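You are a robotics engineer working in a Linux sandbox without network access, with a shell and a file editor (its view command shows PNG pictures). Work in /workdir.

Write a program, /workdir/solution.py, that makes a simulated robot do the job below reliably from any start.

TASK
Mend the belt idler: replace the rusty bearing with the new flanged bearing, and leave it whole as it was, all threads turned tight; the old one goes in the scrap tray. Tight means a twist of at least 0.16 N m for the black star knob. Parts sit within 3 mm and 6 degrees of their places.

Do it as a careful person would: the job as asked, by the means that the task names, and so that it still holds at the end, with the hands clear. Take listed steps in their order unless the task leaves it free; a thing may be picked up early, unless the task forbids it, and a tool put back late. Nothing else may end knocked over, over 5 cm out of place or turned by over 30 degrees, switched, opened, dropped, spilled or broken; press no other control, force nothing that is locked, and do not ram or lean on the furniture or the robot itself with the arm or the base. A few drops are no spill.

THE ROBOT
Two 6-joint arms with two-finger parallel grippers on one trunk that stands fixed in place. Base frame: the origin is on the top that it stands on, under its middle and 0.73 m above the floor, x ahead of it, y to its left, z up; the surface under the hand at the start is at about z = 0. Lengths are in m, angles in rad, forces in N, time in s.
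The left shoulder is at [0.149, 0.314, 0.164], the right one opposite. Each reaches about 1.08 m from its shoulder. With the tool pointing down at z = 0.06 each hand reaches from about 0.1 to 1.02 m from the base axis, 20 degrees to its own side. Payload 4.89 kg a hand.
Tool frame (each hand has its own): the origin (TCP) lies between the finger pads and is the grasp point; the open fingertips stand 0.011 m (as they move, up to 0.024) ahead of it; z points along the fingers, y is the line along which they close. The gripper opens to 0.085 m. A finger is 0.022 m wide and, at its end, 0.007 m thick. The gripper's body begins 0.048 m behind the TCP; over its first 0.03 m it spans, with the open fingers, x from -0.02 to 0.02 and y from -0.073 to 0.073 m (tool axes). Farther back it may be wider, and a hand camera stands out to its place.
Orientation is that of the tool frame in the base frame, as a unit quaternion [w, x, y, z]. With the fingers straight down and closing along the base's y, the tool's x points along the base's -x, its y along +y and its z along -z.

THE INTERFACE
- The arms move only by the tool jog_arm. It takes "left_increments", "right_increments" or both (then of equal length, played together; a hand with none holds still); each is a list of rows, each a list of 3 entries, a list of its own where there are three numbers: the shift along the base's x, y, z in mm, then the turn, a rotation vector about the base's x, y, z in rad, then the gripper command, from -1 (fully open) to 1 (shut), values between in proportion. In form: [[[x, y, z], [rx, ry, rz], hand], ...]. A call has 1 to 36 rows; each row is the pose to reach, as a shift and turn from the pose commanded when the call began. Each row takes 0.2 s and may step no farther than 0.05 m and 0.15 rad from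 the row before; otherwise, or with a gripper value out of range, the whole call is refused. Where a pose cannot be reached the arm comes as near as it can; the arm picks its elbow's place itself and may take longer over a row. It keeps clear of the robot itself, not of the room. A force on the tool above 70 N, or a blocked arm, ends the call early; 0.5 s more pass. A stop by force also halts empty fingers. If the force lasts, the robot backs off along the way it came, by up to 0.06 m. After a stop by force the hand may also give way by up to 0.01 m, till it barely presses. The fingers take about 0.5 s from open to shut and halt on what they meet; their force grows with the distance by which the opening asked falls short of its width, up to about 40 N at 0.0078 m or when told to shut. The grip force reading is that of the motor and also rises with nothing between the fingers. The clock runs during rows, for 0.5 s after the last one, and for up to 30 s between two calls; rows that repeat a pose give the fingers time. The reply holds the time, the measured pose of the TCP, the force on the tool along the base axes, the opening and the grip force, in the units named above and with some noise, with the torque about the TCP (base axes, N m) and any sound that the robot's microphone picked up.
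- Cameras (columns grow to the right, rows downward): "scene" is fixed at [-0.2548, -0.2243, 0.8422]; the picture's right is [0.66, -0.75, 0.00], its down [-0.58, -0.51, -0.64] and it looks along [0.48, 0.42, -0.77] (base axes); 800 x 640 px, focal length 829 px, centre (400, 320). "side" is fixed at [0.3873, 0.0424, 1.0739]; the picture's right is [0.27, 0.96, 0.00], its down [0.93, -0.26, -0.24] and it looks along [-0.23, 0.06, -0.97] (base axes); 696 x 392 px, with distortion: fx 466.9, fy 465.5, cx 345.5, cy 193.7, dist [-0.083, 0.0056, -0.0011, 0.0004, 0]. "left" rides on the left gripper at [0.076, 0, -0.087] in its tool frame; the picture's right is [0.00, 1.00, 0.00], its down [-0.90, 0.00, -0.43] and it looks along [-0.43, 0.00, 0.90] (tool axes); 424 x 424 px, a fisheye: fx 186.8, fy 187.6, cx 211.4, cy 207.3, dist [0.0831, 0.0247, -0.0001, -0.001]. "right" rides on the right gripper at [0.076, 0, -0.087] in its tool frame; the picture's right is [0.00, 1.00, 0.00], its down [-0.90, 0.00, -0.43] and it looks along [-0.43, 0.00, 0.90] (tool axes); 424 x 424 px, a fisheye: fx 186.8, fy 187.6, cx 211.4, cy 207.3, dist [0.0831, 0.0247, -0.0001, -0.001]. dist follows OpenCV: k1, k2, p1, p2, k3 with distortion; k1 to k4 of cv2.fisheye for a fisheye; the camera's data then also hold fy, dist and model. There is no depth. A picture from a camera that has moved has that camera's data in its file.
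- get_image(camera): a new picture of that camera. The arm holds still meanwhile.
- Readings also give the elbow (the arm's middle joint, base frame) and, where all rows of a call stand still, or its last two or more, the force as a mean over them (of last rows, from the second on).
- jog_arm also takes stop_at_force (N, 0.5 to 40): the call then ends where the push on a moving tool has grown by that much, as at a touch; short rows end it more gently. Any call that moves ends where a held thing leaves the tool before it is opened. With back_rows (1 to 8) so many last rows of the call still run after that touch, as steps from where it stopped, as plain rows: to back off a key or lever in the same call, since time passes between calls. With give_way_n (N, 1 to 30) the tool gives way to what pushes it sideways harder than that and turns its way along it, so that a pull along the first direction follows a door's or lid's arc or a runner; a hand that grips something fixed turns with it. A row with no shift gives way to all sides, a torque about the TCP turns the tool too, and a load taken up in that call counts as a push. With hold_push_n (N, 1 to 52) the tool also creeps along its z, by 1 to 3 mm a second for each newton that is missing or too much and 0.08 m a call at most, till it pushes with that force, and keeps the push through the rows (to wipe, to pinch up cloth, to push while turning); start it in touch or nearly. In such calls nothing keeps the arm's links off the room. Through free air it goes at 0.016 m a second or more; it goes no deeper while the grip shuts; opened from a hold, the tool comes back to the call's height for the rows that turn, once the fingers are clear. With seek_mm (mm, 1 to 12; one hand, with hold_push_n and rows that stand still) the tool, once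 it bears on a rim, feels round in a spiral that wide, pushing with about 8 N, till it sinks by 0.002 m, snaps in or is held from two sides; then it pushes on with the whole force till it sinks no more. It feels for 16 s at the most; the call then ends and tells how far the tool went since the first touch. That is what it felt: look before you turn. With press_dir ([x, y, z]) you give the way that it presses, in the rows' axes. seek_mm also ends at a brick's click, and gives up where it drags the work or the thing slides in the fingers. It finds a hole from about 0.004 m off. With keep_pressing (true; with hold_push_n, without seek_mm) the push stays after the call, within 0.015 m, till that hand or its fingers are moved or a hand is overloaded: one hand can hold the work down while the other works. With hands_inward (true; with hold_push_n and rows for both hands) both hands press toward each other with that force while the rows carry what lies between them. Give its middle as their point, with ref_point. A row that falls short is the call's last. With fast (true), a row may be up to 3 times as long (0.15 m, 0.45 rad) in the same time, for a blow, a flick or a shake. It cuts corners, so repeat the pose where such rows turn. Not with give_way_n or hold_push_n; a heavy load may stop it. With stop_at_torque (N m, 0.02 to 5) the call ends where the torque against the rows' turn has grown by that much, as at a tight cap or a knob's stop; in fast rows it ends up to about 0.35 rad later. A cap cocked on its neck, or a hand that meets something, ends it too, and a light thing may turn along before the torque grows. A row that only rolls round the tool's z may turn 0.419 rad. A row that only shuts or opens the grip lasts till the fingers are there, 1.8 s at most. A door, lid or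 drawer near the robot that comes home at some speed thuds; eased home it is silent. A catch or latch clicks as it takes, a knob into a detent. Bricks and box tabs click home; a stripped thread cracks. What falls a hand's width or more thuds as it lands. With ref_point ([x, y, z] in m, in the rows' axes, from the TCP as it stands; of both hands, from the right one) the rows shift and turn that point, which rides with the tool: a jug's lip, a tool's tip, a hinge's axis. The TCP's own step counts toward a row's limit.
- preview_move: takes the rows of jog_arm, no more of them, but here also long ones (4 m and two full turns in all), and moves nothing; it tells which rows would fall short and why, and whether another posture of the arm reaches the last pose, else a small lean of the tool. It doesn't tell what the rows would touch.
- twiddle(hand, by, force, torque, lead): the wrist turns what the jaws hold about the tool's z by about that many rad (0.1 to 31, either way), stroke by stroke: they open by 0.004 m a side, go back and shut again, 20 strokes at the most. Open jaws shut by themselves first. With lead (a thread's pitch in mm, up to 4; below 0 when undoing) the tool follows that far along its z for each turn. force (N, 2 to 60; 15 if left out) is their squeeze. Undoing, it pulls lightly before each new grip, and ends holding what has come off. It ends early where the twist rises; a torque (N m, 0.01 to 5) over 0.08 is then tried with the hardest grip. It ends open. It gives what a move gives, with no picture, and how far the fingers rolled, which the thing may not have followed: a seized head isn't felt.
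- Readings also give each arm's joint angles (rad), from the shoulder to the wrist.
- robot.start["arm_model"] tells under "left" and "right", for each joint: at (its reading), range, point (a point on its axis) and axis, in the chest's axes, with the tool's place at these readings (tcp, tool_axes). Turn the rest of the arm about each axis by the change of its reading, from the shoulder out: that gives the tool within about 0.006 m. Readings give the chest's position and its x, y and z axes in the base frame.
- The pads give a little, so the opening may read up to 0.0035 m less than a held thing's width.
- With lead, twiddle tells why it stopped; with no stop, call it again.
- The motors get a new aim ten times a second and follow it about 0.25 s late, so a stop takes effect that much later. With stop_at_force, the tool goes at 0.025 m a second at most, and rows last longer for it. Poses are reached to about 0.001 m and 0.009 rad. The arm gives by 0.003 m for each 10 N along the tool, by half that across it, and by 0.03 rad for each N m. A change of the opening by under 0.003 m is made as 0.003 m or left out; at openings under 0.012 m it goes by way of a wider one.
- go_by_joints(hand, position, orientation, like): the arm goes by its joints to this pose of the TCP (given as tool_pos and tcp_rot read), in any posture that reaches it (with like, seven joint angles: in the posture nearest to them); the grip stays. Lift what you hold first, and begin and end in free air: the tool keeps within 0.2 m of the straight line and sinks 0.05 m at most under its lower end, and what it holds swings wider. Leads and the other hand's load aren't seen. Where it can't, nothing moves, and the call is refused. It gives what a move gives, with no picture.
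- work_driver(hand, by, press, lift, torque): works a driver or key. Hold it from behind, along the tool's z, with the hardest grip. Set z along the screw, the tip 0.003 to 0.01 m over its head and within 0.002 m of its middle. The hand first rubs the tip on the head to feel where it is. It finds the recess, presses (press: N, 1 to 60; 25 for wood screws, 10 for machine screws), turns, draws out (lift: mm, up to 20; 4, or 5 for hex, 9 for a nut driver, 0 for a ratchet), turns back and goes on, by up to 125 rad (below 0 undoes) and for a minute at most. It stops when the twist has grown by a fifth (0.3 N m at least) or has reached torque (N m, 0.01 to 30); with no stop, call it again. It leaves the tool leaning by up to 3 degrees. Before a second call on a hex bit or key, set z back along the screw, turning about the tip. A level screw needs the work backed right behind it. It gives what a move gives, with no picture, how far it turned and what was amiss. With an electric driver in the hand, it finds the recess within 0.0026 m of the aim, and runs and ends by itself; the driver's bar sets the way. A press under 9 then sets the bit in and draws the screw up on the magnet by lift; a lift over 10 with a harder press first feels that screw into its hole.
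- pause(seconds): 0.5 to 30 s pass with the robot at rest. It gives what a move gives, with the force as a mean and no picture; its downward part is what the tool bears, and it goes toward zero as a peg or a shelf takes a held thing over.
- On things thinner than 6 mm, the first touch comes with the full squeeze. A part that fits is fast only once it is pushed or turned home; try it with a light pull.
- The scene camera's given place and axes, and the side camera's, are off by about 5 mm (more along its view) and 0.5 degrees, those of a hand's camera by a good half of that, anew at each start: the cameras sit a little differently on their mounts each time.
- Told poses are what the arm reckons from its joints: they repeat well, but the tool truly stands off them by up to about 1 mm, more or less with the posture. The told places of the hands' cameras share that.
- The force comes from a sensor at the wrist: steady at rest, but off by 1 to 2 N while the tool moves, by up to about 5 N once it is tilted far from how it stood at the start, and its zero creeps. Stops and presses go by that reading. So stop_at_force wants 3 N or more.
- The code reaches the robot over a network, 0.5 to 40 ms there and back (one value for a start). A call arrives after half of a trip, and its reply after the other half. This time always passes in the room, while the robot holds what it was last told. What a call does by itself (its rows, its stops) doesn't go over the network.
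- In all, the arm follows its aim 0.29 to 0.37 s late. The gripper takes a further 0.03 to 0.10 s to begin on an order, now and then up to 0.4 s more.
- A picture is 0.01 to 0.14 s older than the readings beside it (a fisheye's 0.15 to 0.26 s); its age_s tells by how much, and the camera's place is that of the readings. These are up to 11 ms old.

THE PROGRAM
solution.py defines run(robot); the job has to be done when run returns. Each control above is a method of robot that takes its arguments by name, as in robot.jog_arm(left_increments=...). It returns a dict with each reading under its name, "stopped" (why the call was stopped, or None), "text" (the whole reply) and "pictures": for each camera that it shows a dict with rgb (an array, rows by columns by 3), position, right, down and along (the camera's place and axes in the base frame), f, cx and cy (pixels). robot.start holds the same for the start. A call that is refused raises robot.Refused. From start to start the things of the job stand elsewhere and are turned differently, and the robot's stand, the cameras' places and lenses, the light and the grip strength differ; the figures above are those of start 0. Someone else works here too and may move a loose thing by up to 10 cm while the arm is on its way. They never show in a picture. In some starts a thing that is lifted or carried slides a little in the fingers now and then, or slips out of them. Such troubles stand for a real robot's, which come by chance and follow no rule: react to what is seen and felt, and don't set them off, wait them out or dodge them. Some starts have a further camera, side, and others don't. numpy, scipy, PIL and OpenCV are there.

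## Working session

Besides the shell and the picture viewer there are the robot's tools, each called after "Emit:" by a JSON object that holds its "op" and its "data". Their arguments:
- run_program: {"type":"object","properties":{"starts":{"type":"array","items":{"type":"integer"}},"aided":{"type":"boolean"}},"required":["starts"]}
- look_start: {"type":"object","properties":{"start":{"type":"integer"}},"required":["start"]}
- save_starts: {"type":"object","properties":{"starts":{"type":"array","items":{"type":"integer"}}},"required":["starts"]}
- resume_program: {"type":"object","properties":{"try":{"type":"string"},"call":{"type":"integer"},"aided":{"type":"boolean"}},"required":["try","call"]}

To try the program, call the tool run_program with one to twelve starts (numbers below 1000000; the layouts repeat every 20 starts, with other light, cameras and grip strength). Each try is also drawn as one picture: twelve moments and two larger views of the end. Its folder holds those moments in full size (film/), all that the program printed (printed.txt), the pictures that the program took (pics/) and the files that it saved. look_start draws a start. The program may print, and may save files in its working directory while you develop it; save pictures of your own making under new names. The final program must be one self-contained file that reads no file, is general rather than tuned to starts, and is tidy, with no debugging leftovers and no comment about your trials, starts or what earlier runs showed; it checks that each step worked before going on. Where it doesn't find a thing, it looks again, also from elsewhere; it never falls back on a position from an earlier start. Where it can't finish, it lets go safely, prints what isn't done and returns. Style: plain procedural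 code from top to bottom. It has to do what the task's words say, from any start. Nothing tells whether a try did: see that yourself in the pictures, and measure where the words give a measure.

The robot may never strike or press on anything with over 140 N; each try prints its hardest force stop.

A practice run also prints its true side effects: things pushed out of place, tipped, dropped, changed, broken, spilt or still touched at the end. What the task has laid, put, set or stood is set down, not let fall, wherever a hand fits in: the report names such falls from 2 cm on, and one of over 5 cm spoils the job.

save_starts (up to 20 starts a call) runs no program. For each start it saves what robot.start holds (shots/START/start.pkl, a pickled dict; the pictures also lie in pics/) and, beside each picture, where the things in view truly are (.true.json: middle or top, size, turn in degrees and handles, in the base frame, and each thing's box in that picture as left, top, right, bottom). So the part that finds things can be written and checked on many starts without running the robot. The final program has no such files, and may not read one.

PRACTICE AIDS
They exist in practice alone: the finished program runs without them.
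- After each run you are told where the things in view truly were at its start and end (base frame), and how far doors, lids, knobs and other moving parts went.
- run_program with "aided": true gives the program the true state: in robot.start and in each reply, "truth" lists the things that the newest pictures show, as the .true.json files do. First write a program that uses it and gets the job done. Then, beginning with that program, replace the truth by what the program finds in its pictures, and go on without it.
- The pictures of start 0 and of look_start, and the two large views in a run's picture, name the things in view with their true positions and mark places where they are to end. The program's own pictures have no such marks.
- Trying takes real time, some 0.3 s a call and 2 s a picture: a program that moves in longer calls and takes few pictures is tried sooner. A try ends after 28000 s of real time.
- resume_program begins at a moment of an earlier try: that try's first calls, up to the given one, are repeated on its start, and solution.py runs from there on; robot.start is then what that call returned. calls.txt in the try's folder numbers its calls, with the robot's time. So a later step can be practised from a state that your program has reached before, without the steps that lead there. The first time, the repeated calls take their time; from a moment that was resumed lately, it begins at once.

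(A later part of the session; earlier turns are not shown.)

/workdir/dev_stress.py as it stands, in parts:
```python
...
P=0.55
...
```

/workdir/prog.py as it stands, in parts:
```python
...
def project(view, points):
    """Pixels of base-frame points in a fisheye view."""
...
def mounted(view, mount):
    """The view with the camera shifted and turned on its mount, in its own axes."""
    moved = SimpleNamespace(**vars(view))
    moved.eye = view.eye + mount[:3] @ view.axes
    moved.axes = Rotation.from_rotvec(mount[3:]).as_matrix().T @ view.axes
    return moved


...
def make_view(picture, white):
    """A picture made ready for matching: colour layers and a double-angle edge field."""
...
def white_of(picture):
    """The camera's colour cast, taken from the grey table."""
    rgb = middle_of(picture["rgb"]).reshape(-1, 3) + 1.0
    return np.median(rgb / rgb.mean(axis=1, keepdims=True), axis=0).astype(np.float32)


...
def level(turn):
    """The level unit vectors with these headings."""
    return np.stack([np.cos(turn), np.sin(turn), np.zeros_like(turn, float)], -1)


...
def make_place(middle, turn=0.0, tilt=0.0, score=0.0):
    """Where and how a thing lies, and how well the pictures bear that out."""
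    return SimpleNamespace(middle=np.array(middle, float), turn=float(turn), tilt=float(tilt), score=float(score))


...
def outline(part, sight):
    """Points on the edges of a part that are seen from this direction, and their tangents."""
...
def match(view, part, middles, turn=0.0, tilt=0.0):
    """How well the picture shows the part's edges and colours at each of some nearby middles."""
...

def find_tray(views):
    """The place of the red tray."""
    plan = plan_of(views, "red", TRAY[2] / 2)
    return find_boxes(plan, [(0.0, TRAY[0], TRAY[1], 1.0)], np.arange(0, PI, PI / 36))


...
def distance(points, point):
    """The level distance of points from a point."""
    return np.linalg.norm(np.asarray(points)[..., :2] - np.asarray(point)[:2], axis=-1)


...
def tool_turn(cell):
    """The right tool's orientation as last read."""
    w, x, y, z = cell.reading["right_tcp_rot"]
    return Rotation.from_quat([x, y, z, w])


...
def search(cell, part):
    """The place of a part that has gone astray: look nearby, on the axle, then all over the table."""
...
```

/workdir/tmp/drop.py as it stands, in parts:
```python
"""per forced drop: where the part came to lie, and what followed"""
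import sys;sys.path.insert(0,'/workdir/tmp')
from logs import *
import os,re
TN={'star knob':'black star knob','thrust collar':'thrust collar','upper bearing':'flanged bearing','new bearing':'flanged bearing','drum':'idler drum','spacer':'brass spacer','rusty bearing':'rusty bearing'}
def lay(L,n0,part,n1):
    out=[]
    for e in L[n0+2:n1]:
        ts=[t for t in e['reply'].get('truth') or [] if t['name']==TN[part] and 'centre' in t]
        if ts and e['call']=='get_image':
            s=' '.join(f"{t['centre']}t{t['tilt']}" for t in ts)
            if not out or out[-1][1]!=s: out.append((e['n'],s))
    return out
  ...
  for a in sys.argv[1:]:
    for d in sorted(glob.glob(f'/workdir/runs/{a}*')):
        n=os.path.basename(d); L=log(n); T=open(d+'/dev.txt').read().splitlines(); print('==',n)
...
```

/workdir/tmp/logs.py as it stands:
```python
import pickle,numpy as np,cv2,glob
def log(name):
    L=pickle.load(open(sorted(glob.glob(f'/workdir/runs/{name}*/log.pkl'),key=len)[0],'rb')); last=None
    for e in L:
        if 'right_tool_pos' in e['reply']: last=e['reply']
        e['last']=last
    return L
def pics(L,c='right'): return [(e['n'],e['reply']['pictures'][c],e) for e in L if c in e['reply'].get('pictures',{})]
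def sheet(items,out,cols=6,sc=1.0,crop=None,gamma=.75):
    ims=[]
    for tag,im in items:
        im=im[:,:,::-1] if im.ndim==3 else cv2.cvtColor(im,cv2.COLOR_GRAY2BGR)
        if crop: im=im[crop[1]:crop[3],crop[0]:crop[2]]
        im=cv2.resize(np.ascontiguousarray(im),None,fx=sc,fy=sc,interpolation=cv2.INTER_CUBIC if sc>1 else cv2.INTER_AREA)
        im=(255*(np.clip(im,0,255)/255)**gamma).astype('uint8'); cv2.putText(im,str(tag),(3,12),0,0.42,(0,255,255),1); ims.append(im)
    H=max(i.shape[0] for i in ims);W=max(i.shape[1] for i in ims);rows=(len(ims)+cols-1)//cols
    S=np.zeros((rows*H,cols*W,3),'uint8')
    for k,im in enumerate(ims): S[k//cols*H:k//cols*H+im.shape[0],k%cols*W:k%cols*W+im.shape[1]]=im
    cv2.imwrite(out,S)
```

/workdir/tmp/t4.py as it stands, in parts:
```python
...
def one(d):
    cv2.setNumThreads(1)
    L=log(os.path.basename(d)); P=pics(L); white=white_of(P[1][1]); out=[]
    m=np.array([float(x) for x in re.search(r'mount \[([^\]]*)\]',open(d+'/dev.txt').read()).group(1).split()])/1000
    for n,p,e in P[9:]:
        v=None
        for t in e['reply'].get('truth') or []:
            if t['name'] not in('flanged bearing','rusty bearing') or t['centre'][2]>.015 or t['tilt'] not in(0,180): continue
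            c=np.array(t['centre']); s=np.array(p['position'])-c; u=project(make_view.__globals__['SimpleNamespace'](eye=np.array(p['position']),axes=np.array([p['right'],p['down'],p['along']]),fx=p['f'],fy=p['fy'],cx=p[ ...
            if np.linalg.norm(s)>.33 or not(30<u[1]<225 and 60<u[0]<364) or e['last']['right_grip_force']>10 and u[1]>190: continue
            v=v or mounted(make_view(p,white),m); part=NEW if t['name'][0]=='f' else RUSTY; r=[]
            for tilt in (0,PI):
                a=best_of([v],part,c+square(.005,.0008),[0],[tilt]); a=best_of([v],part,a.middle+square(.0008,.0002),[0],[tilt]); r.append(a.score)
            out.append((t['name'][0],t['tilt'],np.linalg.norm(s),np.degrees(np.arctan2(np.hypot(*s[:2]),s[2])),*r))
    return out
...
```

```bash
cd /workdir && python - <<'E'
import sys;sys.path.insert(0,'tmp')
from logs import *
for s,name in (('136','scrap tray'),('135','idler leaflet'),('131','scrap tray')):
  L=log('019_start'+s); prev=None; pn=0
  for e in L:
    for t in e['reply'].get('truth') or []:
        if t['name']==name and 'centre' in t:
            c=np.array(t['centre'])
            if prev is not None and np.linalg.norm(c-prev)>.002: print(s,name,'between',pn,e['n'],prev,c,t['tilt'],'>'.join(e['where'].split('>')[2:]),e['last']['right_tool_pos'])
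            prev=c; pn=e['n']
L=log('019_start136')
for e in L[:420]:
    r=e['reply']
    if e['call']=='jog_arm' and 115<e['n']<165: print(e['n'],'>'.join(e['where'].split('>')[2:]),r.get('right_tool_pos'),r.get('right_joint angles'),(r.get('stopped') or '')[:50])
E
f(){ awk -v n="$2" '/^FORCED/{c++} c>=n' runs/019_start$1/dev.txt | grep -v "^setback\|^held up\|^stopped in\|held up on\|^heard\|slipped out" | cut -c1-${4:-130} | head -${3:-20}; echo ------; }; f 136 1 16; grep -n "knob" runs/019_start136/dev.txt | tail -n +8 | head -8 | cut -c1-150
```

```text
136 scrap tray between 151 152 [ 0.248 -0.347  0.015] [ 0.255 -0.335  0.015] 0 take>set_jaws [0.1982, -0.2657, 0.0298]
136 scrap tray between 152 153 [ 0.255 -0.335  0.015] [ 0.254 -0.336  0.182] 1 take>move [0.1974, -0.2661, 0.1981]
136 scrap tray between 154 155 [ 0.254 -0.336  0.182] [ 0.444 -0.3    0.185] 0 put_aside>set_down>travel>move [0.4052, -0.2192, 0.1998]
136 scrap tray between 155 156 [ 0.444 -0.3    0.185] [ 0.443 -0.3    0.095] 1 put_aside>set_down>travel>move [0.4046, -0.2187, 0.1101]
136 scrap tray between 156 157 [ 0.443 -0.3    0.095] [ 0.443 -0.299  0.033] 1 put_aside>set_down>travel>feel_to>move [0.4052, -0.2182, 0.0489]
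136 scrap tray between 157 158 [ 0.443 -0.299  0.033] [ 0.443 -0.3    0.015] 0 put_aside>set_down>feel_to>move [0.4049, -0.2185, 0.0301]
136 scrap tray between 271 272 [ 0.443 -0.3    0.015] [ 0.441 -0.305  0.015] 0 put_aside>set_down>let_go>set_jaws [0.4998, -0.1795, 0.0365]
136 scrap tray between 700 701 [ 0.44  -0.305  0.015] [ 0.436 -0.3    0.015] 0 take>set_jaws [0.4146, -0.2149, 0.0251]
136 scrap tray between 701 702 [ 0.436 -0.3    0.015] [ 0.434 -0.3    0.188] 0 take>move [0.414, -0.2146, 0.1983]
136 scrap tray between 703 704 [ 0.434 -0.3    0.188] [ 0.434 -0.301  0.261] 1 put_aside>set_down>travel>move [0.4143, -0.2146, 0.2705]
136 scrap tray between 704 705 [ 0.434 -0.301  0.261] [ 0.704 -0.267  0.27 ] 89 put_aside>set_down>travel>move [0.6174, -0.2518, 0.269]
136 scrap tray between 705 706 [ 0.704 -0.267  0.27 ] [ 0.704 -0.266  0.111] 89 put_aside>set_down>travel>move [0.6163, -0.2521, 0.1096]
136 scrap tray between 706 707 [ 0.704 -0.266  0.111] [ 0.704 -0.266  0.061] 90 put_aside>set_down>travel>feel_to>move [0.6164, -0.2524, 0.0591]
136 scrap tray between 709 710 [ 0.704 -0.266  0.061] [ 0.704 -0.265  0.2  ] 89 put_aside>set_down>travel>move [0.6169, -0.2518, 0.1986]
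136 scrap tray between 710 711 [ 0.704 -0.265  0.2  ] [ 0.523 -0.547  0.203] 89 put_aside>set_down>travel>move [0.4363, -0.5325, 0.1999]
136 scrap tray between 711 712 [ 0.523 -0.547  0.203] [ 0.524 -0.547  0.112] 89 put_aside>set_down>travel>move [0.4367, -0.5326, 0.1107]
136 scrap tray between 712 713 [ 0.524 -0.547  0.112] [ 0.524 -0.546  0.061] 89 put_aside>set_down>travel>feel_to>move [0.4371, -0.5321, 0.0593]
136 scrap tray between 715 716 [ 0.524 -0.546  0.061] [ 0.524 -0.545  0.201] 89 put_aside>set_down>travel>move [0.4366, -0.532, 0.1987]
136 scrap tray between 716 717 [ 0.524 -0.545  0.201] [ 0.684 -0.506  0.202] 89 put_aside>set_down>travel>move [0.5973, -0.4919, 0.1994]
136 scrap tray between 717 718 [ 0.684 -0.506  0.202] [ 0.684 -0.507  0.112] 89 put_aside>set_down>travel>move [0.5966, -0.4924, 0.111]
136 scrap tray between 718 719 [ 0.684 -0.507  0.112] [ 0.684 -0.506  0.061] 89 put_aside>set_down>travel>feel_to>move [0.5968, -0.4922, 0.0592]
136 scrap tray between 722 723 [ 0.684 -0.506  0.061] [ 0.683 -0.506  0.2  ] 89 put_aside>set_down>travel>move [0.5962, -0.4923, 0.1985]
136 scrap tray between 723 724 [ 0.683 -0.506  0.2  ] [0.117 0.091 0.202] 89 put_aside>set_down>travel>move [0.1082, 0.1794, 0.2004]
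136 scrap tray between 724 725 [0.117 0.091 0.202] [0.118 0.093 0.112] 89 put_aside>set_down>travel>move [0.1076, 0.1803, 0.1102]
136 scrap tray between 725 726 [0.118 0.093 0.112] [0.116 0.092 0.061] 89 put_aside>set_down>travel>feel_to>move [0.1067, 0.1799, 0.059]
136 scrap tray between 729 730 [0.116 0.092 0.061] [0.116 0.092 0.2  ] 89 put_aside>set_down>travel>move [0.1072, 0.18, 0.1985]
136 scrap tray between 730 731 [0.116 0.092 0.2  ] [ 0.294 -0.264  0.202] 88 put_aside>set_down>travel>move [0.3077, -0.1764, 0.2001]
136 scrap tray between 731 732 [ 0.294 -0.264  0.202] [ 0.294 -0.265  0.113] 89 put_aside>set_down>travel>move [0.3079, -0.1769, 0.111]
136 scrap tray between 732 733 [ 0.294 -0.265  0.113] [ 0.294 -0.264  0.061] 89 put_aside>set_down>travel>feel_to>move [0.3081, -0.1763, 0.0592]
136 scrap tray between 735 736 [ 0.294 -0.264  0.061] [ 0.293 -0.265  0.201] 88 put_aside>set_down>travel>move [0.3071, -0.1772, 0.1993]
136 scrap tray between 736 737 [ 0.293 -0.265  0.201] [ 0.542 -0.401  0.201] 88 put_aside>set_down>travel>move [0.614, -0.3487, 0.1994]
136 scrap tray between 737 738 [ 0.542 -0.401  0.201] [ 0.542 -0.402  0.111] 88 put_aside>set_down>travel>move [0.6137, -0.3492, 0.1099]
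136 scrap tray between 738 739 [ 0.542 -0.402  0.111] [ 0.543 -0.401  0.061] 88 put_aside>set_down>travel>feel_to>move [0.6143, -0.3493, 0.0592]
136 scrap tray between 741 742 [ 0.543 -0.401  0.061] [ 0.542 -0.401  0.201] 88 put_aside>set_down>travel>move [0.6136, -0.3492, 0.1988]
136 scrap tray between 742 743 [ 0.542 -0.401  0.201] [ 0.705 -0.099  0.201] 88 put_aside>set_down>travel>move [0.6229, -0.1316, 0.2]
136 scrap tray between 743 744 [ 0.705 -0.099  0.201] [ 0.706 -0.1    0.111] 88 put_aside>set_down>travel>move [0.6237, -0.1319, 0.11]
136 scrap tray between 744 745 [ 0.706 -0.1    0.111] [ 0.706 -0.1    0.061] 88 put_aside>set_down>travel>feel_to>move [0.6233, -0.1325, 0.0596]
136 scrap tray between 756 757 [ 0.706 -0.1    0.061] [ 0.706 -0.101  0.2  ] 88 put_aside>set_down>travel>move [0.6234, -0.1326, 0.1986]
136 scrap tray between 757 758 [ 0.706 -0.101  0.2  ] [ 0.506 -0.14   0.201] 88 put_aside>set_down>travel>move [0.4234, -0.1722, 0.1997]
136 scrap tray between 758 759 [ 0.506 -0.14   0.201] [ 0.505 -0.14   0.112] 87 put_aside>set_down>travel>move [0.4229, -0.1722, 0.1106]
136 scrap tray between 759 760 [ 0.505 -0.14   0.112] [ 0.506 -0.14   0.061] 88 put_aside>set_down>travel>feel_to>move [0.4233, -0.1717, 0.0594]
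136 scrap tray between 782 783 [ 0.506 -0.14   0.061] [ 0.506 -0.14   0.27 ] 88 put_aside>set_down>travel>move [0.423, -0.1722, 0.269]
136 scrap tray between 783 784 [ 0.506 -0.14   0.27 ] [0.418 0.332 0.271] 88 put_aside>set_down>travel>move [0.4084, 0.42, 0.2702]
136 scrap tray between 784 785 [0.418 0.332 0.271] [0.418 0.332 0.111] 87 put_aside>set_down>travel>move [0.4075, 0.4203, 0.1097]
136 scrap tray between 785 786 [0.418 0.332 0.111] [0.416 0.331 0.061] 87 put_aside>set_down>travel>feel_to>move [0.4067, 0.4199, 0.0596]
136 scrap tray between 802 803 [0.416 0.331 0.061] [0.417 0.332 0.199] 87 put_aside>set_down>travel>move [0.407, 0.4199, 0.1989]
136 scrap tray between 803 804 [0.417 0.332 0.199] [0.301 0.274 0.2  ] 87 put_aside>set_down>travel>move [0.2679, 0.3569, 0.1993]
136 scrap tray between 804 805 [0.301 0.274 0.2  ] [0.301 0.274 0.111] 87 put_aside>set_down>travel>move [0.2678, 0.3565, 0.1103]
136 scrap tray between 805 806 [0.301 0.274 0.111] [0.3   0.274 0.061] 87 put_aside>set_down>travel>feel_to>move [0.2677, 0.3568, 0.0596]
136 scrap tray between 820 821 [0.3   0.274 0.061] [0.3   0.274 0.339] 87 put_aside>set_down>travel>move [0.2678, 0.357, 0.3387]
136 scrap tray between 821 822 [0.3   0.274 0.339] [0.665 0.055 0.339] 86 put_aside>set_down>travel>move [0.6301, -0.0266, 0.3394]
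136 scrap tray between 822 823 [0.665 0.055 0.339] [0.666 0.055 0.111] 86 put_aside>set_down>travel>move [0.6308, -0.0264, 0.1109]
136 scrap tray between 823 824 [0.666 0.055 0.111] [0.666 0.056 0.061] 87 put_aside>set_down>travel>feel_to>move [0.6315, -0.026, 0.0598]
136 scrap tray between 838 839 [0.666 0.056 0.061] [0.666 0.055 0.338] 87 put_aside>set_down>travel>move [0.6307, -0.0263, 0.3382]
136 scrap tray between 839 840 [0.666 0.055 0.338] [ 0.206 -0.045  0.341] 86 put_aside>set_down>travel>move [0.1714, -0.1261, 0.3408]
136 scrap tray between 840 841 [ 0.206 -0.045  0.341] [ 0.211 -0.067  0.086] 75 put_aside>set_down>travel>move [0.171, -0.1271, 0.109]
136 scrap tray between 841 842 [ 0.211 -0.067  0.086] [ 0.212 -0.066  0.07 ] 76 put_aside>set_down>travel>feel_to>move [0.172, -0.1264, 0.0833]
136 scrap tray between 843 844 [ 0.212 -0.066  0.07 ] [ 0.219 -0.064  0.062] 74 check_hold>set_jaws [0.1711, -0.1262, 0.0833]
136 scrap tray between 845 846 [ 0.219 -0.064  0.062] [ 0.217 -0.063  0.062] 72 take>search>move [0.1712, -0.1261, 0.1995]
135 idler leaflet between 436 437 [0.543 0.086 0.133] [0.549 0.085 0.133] 0 slide_on>over_axle>travel>move [0.2384, 0.116, 0.2001]
131 scrap tray between 425 426 [ 0.17  -0.104  0.015] [ 0.165 -0.107  0.015] 0 put_in_tray>travel>move [0.2301, -0.0082, 0.1998]
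116 take>search>inspect>views_of>travel>move [0.195, -0.2422, 0.11] [0.278, -0.773, 0.0, 2.646, 1.876, 1.571, 1.841] 
117 take>search>inspect>views_of>travel>feel_to>move [0.1947, -0.2426, 0.0901] [0.272, -0.735, 0.0, 2.69, 1.951, 1.567, 1.845] 
122 take>search>inspect>views_of>travel>move [0.1946, -0.2425, 0.2003] [0.272, -0.833, 0.0, 2.423, 1.59, 1.567, 1.845] 
123 take>search>inspect>views_of>travel>move [0.1706, -0.2663, 0.1997] [0.159, -0.997, 0.0, 2.449, 1.457, 1.571, 0.159] 
124 take>search>inspect>views_of>travel>move [0.1696, -0.2671, 0.1998] [0.148, -0.998, 0.0, 2.447, 1.445, 1.567, 0.15] 
130 take>search>inspect>views_of>travel>move [0.2148, -0.2671, 0.2] [0.112, -0.855, 0.0, 2.428, 1.571, 1.567, -2.681] 
131 take>search>inspect>views_of>travel>move [0.22, -0.267, 0.2] [0.11, -0.838, 0.0, 2.424, 1.585, 1.569, -3.03] 
132 take>search>inspect>views_of>travel>move [0.2193, -0.2667, 0.1105] [0.115, -0.784, 0.0, 2.646, 1.864, 1.571, -3.033] 
133 take>search>inspect>views_of>travel>feel_to>move [0.2202, -0.2671, 0.09] [0.113, -0.745, 0.0, 2.693, 1.95, 1.571, -3.026] 
145 take>approach_lying>travel>move [0.2204, -0.2669, 0.1995] [0.113, -0.836, 0.0, 2.426, 1.592, 1.571, -3.026] 
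146 take>approach_lying>travel>move [0.1986, -0.2662, 0.2] [0.246, -0.614, 0.0, 2.318, 1.419, 1.648, -0.246] 
147 take>approach_lying>travel>move [0.1976, -0.266, 0.1998] [0.244, -0.611, 0.0, 2.316, 1.412, 1.644, -0.25] 
148 take>approach_lying>set_jaws [0.1976, -0.266, 0.1998] [0.244, -0.611, 0.0, 2.316, 1.412, 1.644, -0.25] 
149 take>approach_lying>travel>move [0.1983, -0.2651, 0.1109] [0.251, -0.52, 0.0, 2.517, 1.707, 1.648, -0.243] 
150 take>approach_lying>travel>feel_to>move [0.1984, -0.2656, 0.0688] [0.246, -0.433, 0.0, 2.602, 1.876, 1.646, -0.237] 
151 take>feel_to>move [0.198, -0.266, 0.029] [0.248, -0.307, 0.0, 2.674, 2.073, 1.648, -0.244] 
152 take>set_jaws [0.1982, -0.2657, 0.0298] [0.248, -0.311, 0.0, 2.674, 2.07, 1.646, -0.246] 
153 take>move [0.1974, -0.2661, 0.1981] [0.239, -0.611, 0.0, 2.32, 1.415, 1.641, -0.257] 
155 put_aside>set_down>travel>move [0.4052, -0.2192, 0.1998] [0.199, -0.04, 0.0, 1.944, 1.607, 1.593, -0.059] 
156 put_aside>set_down>travel>move [0.4046, -0.2187, 0.1101] [0.197, 0.063, 0.0, 2.096, 1.859, 1.587, -0.063] 
157 put_aside>set_down>travel>feel_to>move [0.4052, -0.2182, 0.0489] [0.197, 0.171, 0.0, 2.169, 2.042, 1.587, -0.063] 
158 put_aside>set_down>feel_to>move [0.4049, -0.2185, 0.0301] [0.201, 0.211, 0.0, 2.187, 2.098, 1.593, -0.058] stopped in row 12 (right hand): the force on the t
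159 put_aside>set_down>let_go>set_jaws [0.4048, -0.2188, 0.03] [0.206, 0.211, 0.0, 2.189, 2.103, 1.6, -0.051] 
160 put_aside>set_down>let_go>move [0.4049, -0.2188, 0.0702] [0.199, 0.133, 0.0, 2.145, 1.976, 1.592, -0.059] 
162 put_aside>set_down>move [0.4042, -0.219, 0.1099] [0.195, 0.061, 0.0, 2.098, 1.861, 1.585, -0.066] 
163 put_aside>set_down>set_jaws [0.4042, -0.219, 0.1099] [0.195, 0.061, 0.0, 2.098, 1.861, 1.585, -0.066] 
FORCED drop of ('star knob', 'put_aside') [ 0.24  -0.099  0.2  ] # 49
  stand [ 0.24 -0.1   0.  ] 2 [0.351 -0.062 0.019 u3.26 t90 s0.14] [0.350 -0.062 0.021 u3.27 t90 s0.14] [0.257 -0.013 0.030 u5.13 
  stand [0.28 0.   0.  ] 2 [0.216 0.076 0.036 u5.51 t55 s0.23] [0.206 -0.028 0.015 u0.20 t0 s0.20] [0.203 -0.039 0.014 u1.39 t55 s
  inspect 4 [0.226 0.094 0.029 u0.78 t180 s0.08] [0.210 0.067 0.042 u-0.05 t90 s0.07] [0.236 0.090 0.034 u4.29 t55 s0.07] [0.235 0
  inspect 4 [0.210 -0.010 0.032 u4.54 t90 s0.07] [0.224 -0.016 0.038 u0.18 t0 s0.06] [0.220 -0.050 0.012 u0.50 t180 s0.06] [0.209 
  stand [ 0.28 -0.2   0.  ] 2 [0.195 -0.267 0.012 u0.04 t180 s0.61] [0.195 -0.268 0.011 u-0.04 t0 s0.36] [0.186 -0.273 0.014 u0.66
  inspect 3 [0.194 -0.268 0.012 u-0.02 t180 s0.66] [0.194 -0.269 0.011 u-0.02 t0 s0.38] [0.191 -0.278 0.014 u1.27 t55 s0.25] [0.19
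  choose [0.198, -0.266, 0.029, 0.504, 0.3] 0.001
  regrip [0.194 -0.268 0.012 u-0.02 t180 s0.66] swing 0.0 width 0.03
grip star knob #152 t412 [198.2, -265.7, 29.8, 0.5, 0.3] F [0.7, -0.1, 4.1] gap 0.0328 
lifted #153 t415 [197.4, -266.1, 198.1, 0.5, 0.3] F [0.5, 0.9, -3.7] gap 0.0328 
  choose [0.405, -0.219, 0.029, 0.262, 0.3] 0.033
set star knob 1.1 #158 t426 [404.9, -218.5, 30.1, 0.26, 0.3] F [-0.7, 0.3, 0.0] gap 0.0328 stopped in row 12 the force on the tool
  stands [-1.3  1.9  0. ] 0.6
  inspect 4 [0.401 -0.218 0.012 u0.72 t180 s0.57] [0.402 -0.217 0.011 u0.88 t0 s0.30] [0.399 -0.223 0.015 u4.88 t90 s0.21] [0.410 
  choose [0.235, 0.016, 0.134, 3.142, 0.0] 0.087
------
263:Setback: the star knob has slipped out of the fingers; trying again.
271:Not finished: the star knob cannot be brought to its place. Still to do: screw the star knob tight.
```

```bash
cd /workdir && f(){ awk -v n="$2" '/^FORCED/{c++} c>=n' runs/019_start$1/dev.txt | grep -v "^setback\|^held up\|^stopped in\|held up on\|^heard\|slipped out\|inspect . .*s0\.[01].\] \[.*\] *$" | cut -c1-${4:-110} | head -${3:-20}; echo ------; }; grep "  stand " runs/019_start139/dev.txt | tail -16 | cut -c1-100 | sed -n 4,8p; f 130 4 22; f 131 5 22; f 135 5 14; f 121 3 26;  f 121 7 16
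```

```text
  stand [ 0.48 -0.2   0.  ] 1 [0.499 -0.083 0.025 u0.24 t0 s0.82] [0.500 -0.084 0.037 u1.55 t90 s0.4
  stand [ 0.08 -0.2   0.  ] 1 [0.137 -0.241 0.029 u1.97 t90 s0.21] [0.134 -0.242 0.038 u1.96 t90 s0.
  stand [0.48 0.   0.  ] 2 [0.500 -0.083 0.025 u-0.05 t0 s0.48] [0.500 -0.083 0.025 u0.56 t0 s0.48] 
  stand [ 0.28 -0.4   0.  ] 1 [0.355 -0.499 0.028 u-0.10 t90 s0.22] [0.200 -0.499 0.028 u-0.02 t90 s
  stand [0.08 0.   0.  ] 2 [0.132 0.120 0.041 u-0.10 t90 s0.32] [0.118 0.117 0.045 u0.00 t90 s0.29] 
FORCED drop of ('drum', 'slide_on') [ 0.237 -0.038  0.201] # 412
  stand [ 0.24 -0.04  0.  ] 2 [0.236 -0.090 0.030 u2.39 t90 s0.25] [0.236 -0.090 0.030 u2.39 t90 s0.25] [0.241
  stand [0.28 0.   0.  ] 2 [0.234 -0.096 0.030 u2.16 t90 s0.24] [0.244 -0.100 0.040 u2.08 t90 s0.23] [0.204 0.
  stand [0.08 0.   0.  ] 2 [0.047 0.035 0.028 u0.00 t90 s0.19] [0.045 -0.025 0.028 u-0.02 t90 s0.19] [0.164 0.
  stand [ 0.28 -0.2   0.  ] 1 [0.255 -0.104 0.029 u0.34 t90 s0.29] [0.242 -0.077 0.030 u0.59 t90 s0.25] [0.247
  stand [ 0.08 -0.2   0.  ] 1 [0.197 -0.322 0.028 u0.59 t90 s0.28] [0.166 -0.204 0.033 u0.71 t90 s0.18] [0.165
  inspect 0
  stand [0.28 0.2  0.  ] 2 [0.202 0.117 0.045 u0.00 t90 s0.19] [0.202 0.117 0.045 u0.00 t90 s0.19] [0.202 0.16
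  stand [0.48 0.   0.  ] 1 [0.582 -0.063 0.034 u1.57 t90 s0.22] [0.368 -0.036 0.028 u-0.10 t90 s0.21] [0.384 0
  inspect 0
  stand [0.08 0.2  0.  ] 1 [0.184 0.099 0.054 u0.57 t90 s0.25] [0.162 0.113 0.048 u2.98 t90 s0.21] [0.162 0.11
  stand [ 0.48 -0.2   0.  ] 1 [0.504 -0.213 0.036 u0.15 t90 s0.25] [0.451 -0.197 0.028 u0.00 t90 s0.23] [0.369
  inspect 0
  inspect 1 [0.435 -0.217 0.038 u1.52 t90 s0.35] [0.462 -0.220 0.032 u0.48 t0 s0.16]
  choose [0.434, -0.223, 0.049, 1.521, -0.5] 0.007
  regrip [0.435 -0.217 0.038 u1.52 t90 s0.35] swing 1.57 width 0.056
grip drum #673 t1235 [434.5, -222.2, 47.9, 1.53, -0.5] F [1.4, -0.7, -0.7] gap 0.0 
------
FORCED drop of ('new bearing', 'slide_on') [0.289 0.067 0.2  ] # 521
  stand [0.29 0.07 0.  ] 2 [0.308 0.156 0.032 u3.21 t90 s0.25] [0.262 0.150 0.038 u-0.07 t90 s0.25] [0.262 0.1
  choose [0.285, 0.066, 0.175, -1.578, 0.0] 0.131
  on axle? [0.285 0.066 0.060 u0.00 t0 s0.00]
  choose [0.285, 0.062, 0.064, -1.571, 0.52] 0.021
  see new bearing [ 2.1 -0.4  0. ] 0.0 0.07
grip new bearing #585 t1006 [284.8, 61.5, 64.9, -1.57, 0.52] F [0.5, -2.3, 1.9] gap 0.012 
Setback: the new bearing is not between the fingers; trying again.
  stand [0.28 0.07 0.  ] 2 [0.262 0.147 0.041 u-0.05 t90 s0.26] [0.263 0.157 0.044 u-0.08 t90 s0.25] [0.309 0.
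  stand [0.28 0.   0.  ] 2 [0.306 0.119 0.037 u3.02 t90 s0.26] [0.258 0.095 0.036 u-0.05 t90 s0.24] [0.328 0.0
  stand [0.28 0.2  0.  ] 2 [0.262 0.168 0.047 u-0.08 t90 s0.32] [0.260 0.152 0.037 u-0.07 t90 s0.31] [0.258 0.
  stand [0.48 0.   0.  ] 2 [0.487 0.057 0.010 u0.87 t180 s0.71] [0.487 0.056 0.010 u0.35 t0 s0.66] [0.487 0.05
  inspect 4 [0.487 0.057 0.010 u-0.22 t180 s0.68] [0.487 0.057 0.010 u0.03 t0 s0.52] [0.483 0.058 0.019 u2.97 
  choose [0.48, 0.055, 0.028, 0.262, -0.5] 0.001
  regrip [0.487 0.057 0.010 u-0.22 t180 s0.68] swing 1.57 width 0.042
grip new bearing #761 t1264 [479.8, 54.7, 28.5, 0.26, -0.5] F [1.0, -1.7, -2.4] gap 0.0432 
lifted #762 t1267 [479.9, 54.4, 199.7, 0.26, -0.5] F [0.4, -1.9, -4.3] gap 0.0432 
  choose [0.618, -0.32, 0.028, 0.0, 1.071] 0.034
set new bearing 0.6 #829 t1283 [618.2, -320.4, 28.7, 0.0, 1.08] F [-1.5, -0.8, -0.7] gap 0.0429 stopped in row
  stands [-0.8 13.   0. ] 0.03
  stand [ 0.6  -0.32  0.02] 1 [0.477 -0.206 0.021 u0.54 t90 s0.35] [0.557 -0.201 0.029 u4.27 t125 s0.27] [0.63
  stand [ 0.48 -0.4   0.  ] 2 [0.600 -0.296 0.021 u3.16 t90 s0.33] [0.582 -0.295 0.019 u2.58 t125 s0.14] [0.59
------
FORCED drop of ('new bearing', 'slide_on') [0.238 0.116 0.2  ] # 437
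  stand [0.24 0.12 0.  ] 1 [0.226 0.145 0.038 u0.10 t90 s0.33] [0.215 0.150 0.041 u0.15 t90 s0.32] [0.260 0.16
  choose [0.235, 0.114, 0.175, 3.144, 0.0] 0.138
  on axle? [0.235 0.114 0.140 u0.00 t0 s-0.00]
  choose [0.231, 0.114, 0.064, 3.142, 0.52] 0.021
  see new bearing [-1.6  1.7  0. ] 0.0 0.05
grip new bearing #492 t935 [230.9, 115.2, 65.0, 3.14, 0.52] F [-1.4, 1.0, 3.7] gap 0.012 
Setback: the new bearing is not between the fingers; trying again.
  stand [0.23 0.11 0.  ] 2 [0.258 0.188 0.042 u3.17 t90 s0.25] [0.211 0.195 0.041 u-0.05 t90 s0.23] [0.211 0.1
  stand [0.28 0.2  0.  ] 1 [0.220 0.080 0.048 u2.87 t90 s0.37] [0.254 0.192 0.043 u3.17 t90 s0.23] [0.254 0.19
  stand [0.28 0.   0.  ] 1 [0.267 0.123 0.038 u0.03 t90 s0.39] [0.398 -0.032 0.022 u2.65 t125 s0.33] [0.275 0.
  stand [0.08 0.2  0.  ] 2 [0.197 0.230 0.021 u2.94 t125 s0.25] [0.195 0.172 0.019 u3.06 t125 s0.24] [0.192 0.
  stand [0.08 0.   0.  ] 1 [0.015 0.086 0.019 u4.74 t125 s0.33] [-0.009 0.073 0.019 u4.71 t125 s0.33] [0.039 0
  stand [0.48 0.2  0.  ] 2 [0.444 0.235 0.010 u0.77 t0 s0.61] [0.444 0.235 0.010 u0.24 t0 s0.60] [0.444 0.235 
------
FORCED drop of ('spacer', 'put_aside') [ 0.245 -0.061  0.2  ] # 299
  stand [ 0.25 -0.06  0.  ] 1 [0.235 -0.047 0.009 u2.36 t90 s0.29] [0.174 0.050 0.029 u2.01 t90 s0.24] [0.248 
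  inspect 4 [0.234 -0.046 0.009 u2.23 t90 s0.31] [0.234 -0.037 0.015 u0.72 t0 s0.05]
  choose [0.243, -0.058, 0.025, -0.915, 1.05] 0.002
  regrip [0.234 -0.046 0.009 u2.23 t90 s0.31] swing -1.57 width 0.018
touched #337 t749 [243.6, -57.6, 30.3, -0.92, 1.04] F [-1.5, 3.2, 1.4] gap 0.0344 stopped in row 9 the force o
Setback: the spacer is not free to be gripped; trying again.
  stand [ 0.23 -0.05  0.  ] 2 [0.234 -0.046 0.009 u2.23 t90 s0.27] [0.234 -0.046 0.009 u2.23 t90 s0.27] [0.234
  inspect 4 [0.235 -0.046 0.009 u2.28 t90 s0.32] [0.233 -0.037 0.015 u0.40 t0 s0.05]
  choose [0.244, -0.057, 0.025, -0.865, 1.05] 0.002
  regrip [0.235 -0.046 0.009 u2.28 t90 s0.32] swing -1.57 width 0.018
touched #376 t810 [245.0, -57.1, 33.2, -0.86, 1.05] F [-0.3, 1.7, 0.5] gap 0.0344 stopped in row 9 the force o
Setback: the spacer is not free to be gripped; trying again.
  stand [ 0.23 -0.05  0.  ] 2 [0.234 -0.046 0.009 u2.24 t90 s0.30] [0.234 -0.046 0.009 u2.24 t90 s0.30] [0.234
  inspect 4 [0.235 -0.046 0.009 u2.26 t90 s0.33] [0.233 -0.036 0.015 u0.71 t0 s0.06]
  choose [0.244, -0.057, 0.025, -0.885, 1.05] 0.002
  regrip [0.235 -0.046 0.009 u2.26 t90 s0.33] swing -1.57 width 0.018
touched #412 t868 [244.5, -57.2, 31.0, -0.88, 1.04] F [-1.5, 3.6, 1.6] gap 0.034 stopped in row 10 the force o
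Setback: the spacer is not free to be gripped; trying again.
  stand [ 0.23 -0.05  0.  ] 1 [0.236 -0.044 0.009 u2.30 t90 s0.33] [0.236 -0.044 0.009 u2.29 t90 s0.33] [0.236
  inspect 4 [0.234 -0.046 0.009 u2.24 t90 s0.30] [0.233 -0.036 0.015 u0.90 t0 s0.06]
  choose [0.239, -0.052, 0.03, 2.236, -0.5] 0.013
  regrip [0.234 -0.046 0.009 u2.24 t90 s0.30] swing 1.57 width 0.018
grip spacer #448 t918 [239.5, -52.4, 29.8, 2.24, -0.5] F [0.6, 1.5, 0.3] gap 0.0188 
lifted #449 t922 [239.2, -52.3, 199.9, 2.23, -0.5] F [0.2, 1.7, -1.1] gap 0.0188 
  choose [0.46, -0.455, 0.023, 0.262, 1.071] 0.029
------
FORCED drop of ('star knob', 'screw_on') [0.185 0.015 0.2  ] # 1005
  stand [0.19 0.02 0.  ] 2 [0.179 0.068 0.028 u0.07 t0 s0.18] [0.176 0.069 0.043 u5.08 t55 s0.18] [0.189 0.074
  choose [0.185, 0.015, 0.175, -1.571, 0.0] 0.139
  on axle? [0.185 0.015 0.139 u0.96 t0 s0.01]
  choose [0.185, 0.015, 0.15, -1.571, 0.0] 0.102
  see star knob [2.3 1.9 0. ] 0.42 0.06
  choose [0.185, 0.015, 0.15, -1.151, 0.0] 0.102
  see star knob [-2.9  2.4  0. ] 0.26 0.04
  choose [0.185, 0.015, 0.15, -1.311, 0.0] 0.102
  see star knob [-1.3  1.9  0. ] 0.1 0.05
  choose [0.185, 0.015, 0.15, -1.471, 0.0] 0.102
  see star knob [-0.8  2.5  0. ] 0.0 0.04
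grip star knob #1050 t1836 [184.9, 15.3, 149.9, -1.47, 0.01] F [-1.8, 0.9, 0.0] gap 0.0076 
Setback: the star knob is not between the fingers; trying again.
  stand [0.19 0.02 0.  ] 1 [0.181 -0.056 0.014 u1.95 t55 s0.31] [0.181 -0.056 0.014 u1.97 t55 s0.31] [0.177 -0
  stand [0.28 0.   0.  ] 2 [0.167 -0.011 0.036 u-0.12 t0 s0.17] [0.164 0.049 0.033 u-0.10 t0 s0.12] [0.321 -0.
------
```

```bash
cd /workdir && cat > tmp/mkset.py <<'E'
"""collect the search and inspect view groups of dev runs, with the truth"""
import sys;sys.path.insert(0,'/workdir/tmp');sys.path.insert(0,'/workdir')
from logs import *
import os,re,prog as P
from scipy.spatial.transform import Rotation
TN={'star knob':'black star knob','thrust collar':'thrust collar','upper bearing':'flanged bearing','new bearing':'flanged bearing','drum':'idler drum','spacer':'brass spacer','rusty bearing':'rusty bearing'}
out=[]
for a in sys.argv[2:]:
  for d in sorted(glob.glob(f'/workdir/runs/{a}*')):
    n=os.path.basename(d); L=log(n); T=open(d+'/dev.txt').read().splitlines()
    ims=[e for e in L if e['call']=='get_image' and 'views_of' in e['where'] and 'find_tray' not in e['where']]
    white=P.white_of([e for e in L if e['call']=='get_image'][0]['reply']['pictures']['right'])
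    ml=[l for l in T if l.startswith('mount')][-1]; br=re.findall(r'\[([^\]]*)\]',ml)
    mount=np.array(br[0].split(),float)/1000; axle=np.array(br[1].split(),float); plate=float(ml.split()[-1])
    sv=[np.array(re.sub('[uts]','',x).split(),float) for x in re.findall(r'\[([^\]]*)\]',[l for l in T if l.startswith('survey')][-1])]
    part=None;k=0
    for l in T:
        m=re.search('|'.join(TN),l)
        if m and l.startswith(('Setback','set ')): part=m.group(0)
        m=re.match(r'  inspect (\d)',l) or re.match(r'  stand \[[^\]]*\] (\d)',l)
        if not m: continue
        c=int(m.group(1)); es=ims[k:k+c]; k+=c
        if not c: continue
        r=es[0]['last']; w,x,y,z=r['right_tcp_rot']; A=Rotation.from_quat([x,y,z,w]).as_matrix(); yaw=np.arctan2(-A[0,1],A[1,1])
        point=np.array(r['right_tool_pos'])*[1,1,0]+0.025*P.level(yaw)
        tr={}
        for e in es:
            for t in e['reply'].get('truth') or []:
                if 'centre' in t: tr[(t['name'],tuple(np.round(np.array(t['centre'])*50)))]=t
        out.append(dict(run=n,n=es[0]['n'],kind=l.split()[0],part=part,point=point,pics=[e['reply']['pictures']['right'] for e in es],white=white,mount=mount,axle=axle,plate=plate,tray=sv[0],leaf=sv[1],truth=list(tr.values()),line=l))
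    assert k==len(ims),(n,k,len(ims))
pickle.dump(out,open(sys.argv[1],'wb')); print(len(out))
for g in out:
    ts=[t for t in g['truth'] if t['name']==TN[g['part']] and P.distance(t['centre'],g['point'])<(.035 if g['kind']=='inspect' else .13) and P.distance(t['centre'],g['axle'])>.01]
    g['true']=ts[0] if ts else None
pickle.dump(out,open(sys.argv[1],'wb'))
import collections
print(collections.Counter((g['kind'],g['part'],g['true'] and round(g['true']['tilt']/10)*10) for g in out if g['kind']=='inspect'))
print([g['true'] for g in out if g['true']][0])
E
export OMP_NUM_THREADS=1; python tmp/mkset.py tmp/set1.pkl 016 017 019; ls -la tmp/set1.pkl; free -g | head -2
```

```text
403
Counter({('inspect', 'drum', None): 49, ('inspect', 'new bearing', None): 22, ('inspect', 'star knob', None): 13, ('inspect', 'upper bearing', 180): 12, ('inspect', 'upper bearing', None): 12, ('inspect', 'spacer', None): 9, ('inspect', 'thrust collar', 0): 8, ('inspect', 'new bearing', 0): 8, ('inspect', 'star knob', 90): 8, ('inspect', 'spacer', 90): 8, ('inspect', 'spacer', 0): 6, ('inspect', 'star knob', 180): 6, ('inspect', 'star knob', 60): 4, ('inspect', 'thrust collar', None): 4, ('inspect', 'new bearing', 90): 3, ('inspect', 'rusty bearing', 0): 3, ('inspect', 'drum', 90): 3, ('inspect', 'rusty bearing', None): 2, ('inspect', 'star knob', 0): 2, ('inspect', 'new bearing', 180): 2, ('inspect', 'rusty bearing', 180): 2, ('inspect', 'upper bearing', 0): 2, ('inspect', 'upper bearing', 90): 2, ('inspect', 'drum', 0): 1, ('inspect', 'upper bearing', 130): 1})
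{'name': 'thrust collar', 'centre': [0.291, -0.177, 0.006], 'size': [0.029, 0.029, 0.012], 'yaw': -3.0, 'tilt': 0, 'foot_top_z': [0.0, 0.012]}
-rw-r--r-- 1 agent agent 565736366 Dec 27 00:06 tmp/set1.pkl
               total        used        free      shared  buff/cache   available
Mem:               3           0           1           0           2           3
```

```bash
cd /workdir && cat > tmp/ds.py <<'E'
import sys;sys.path.insert(0,'/workdir/tmp');sys.path.insert(0,'/workdir')
from logs import *
import re,prog as P
from types import SimpleNamespace as NS
from scipy.spatial.transform import Rotation
def load(f='/workdir/tmp/set1.pkl'): return pickle.load(open(f,'rb'))
def views(g): return [P.mounted(P.make_view(p,g['white']),g['mount']) for p in g['pics']]
def cell(g):
    c=NS(axle=P.make_place([*g['axle'],0],g['plate']),tray=P.make_place(g['tray'][:3],g['tray'][3]),leaflet=P.make_place(g['leaf'][:3],g['leaf'][3]),places={},ruled_out=[])
    return c
def first(g):
    m=re.findall(r'\[([^\]]*s-?\d\.\d\d)\]',g['line'])
    if not m: return None
    v=np.array(re.sub('[uts]','',m[0]).split(),float); return P.make_place(v[:3],v[3],np.radians(v[4]),v[5])
def crop(g,i,v,part,place,half=32,sc=4,draw=True):
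    c=P.project(v,place.middle); x0,y0=(c-half).round().astype(int)
    im=cv2.warpAffine(g['pics'][i]['rgb'],np.array([[sc,0,-x0*sc+(sc-1)/2],[0,sc,-y0*sc+(sc-1)/2]],float),(2*half*sc,2*half*sc),flags=cv2.INTER_CUBIC)
    if draw:
        ax=Rotation.from_euler("ZY",[place.turn,place.tilt]).as_matrix().T; s=ax@(v.eye-place.middle); s/=np.linalg.norm(s)
        for p in P.project(v,place.middle+P.outline(part,s)[0]@ax): cv2.circle(im,tuple(((p-[x0,y0])*sc+(sc-1)/2).round().astype(int).tolist()),1,(0,255,0),-1)
    return im
E
python - <<'E'
import sys;sys.path.insert(0,'tmp')
from ds import *
G=load(); it=[]
sel=[g for g in G if g['kind']=='inspect' and g['true'] and g['part']=='star knob' and 50<g['true']['tilt']<100]
seen=set()
for g in sel:
    k=(g['run'],tuple(np.round(g['true']['centre'],2)))
    if k in seen or len(seen)>=5 or (g['true']['tilt']<70 and sum(1 for s in seen)>=1 and g['run']<'019_start126'): continue
    seen.add(k); pl=first(g); V=views(g)
    for i in range(4):
        for d in (0,1):
            it.append((f"{g['run'][-3:]} t{g['true']['tilt']} {pl.score}",crop(g,i%len(V),V[i%len(V)],P.KNOB,pl,26,4,d)))
sheet(it,'tmp/s.png',cols=8,gamma=.6)
E
```

```text
(no output)
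```

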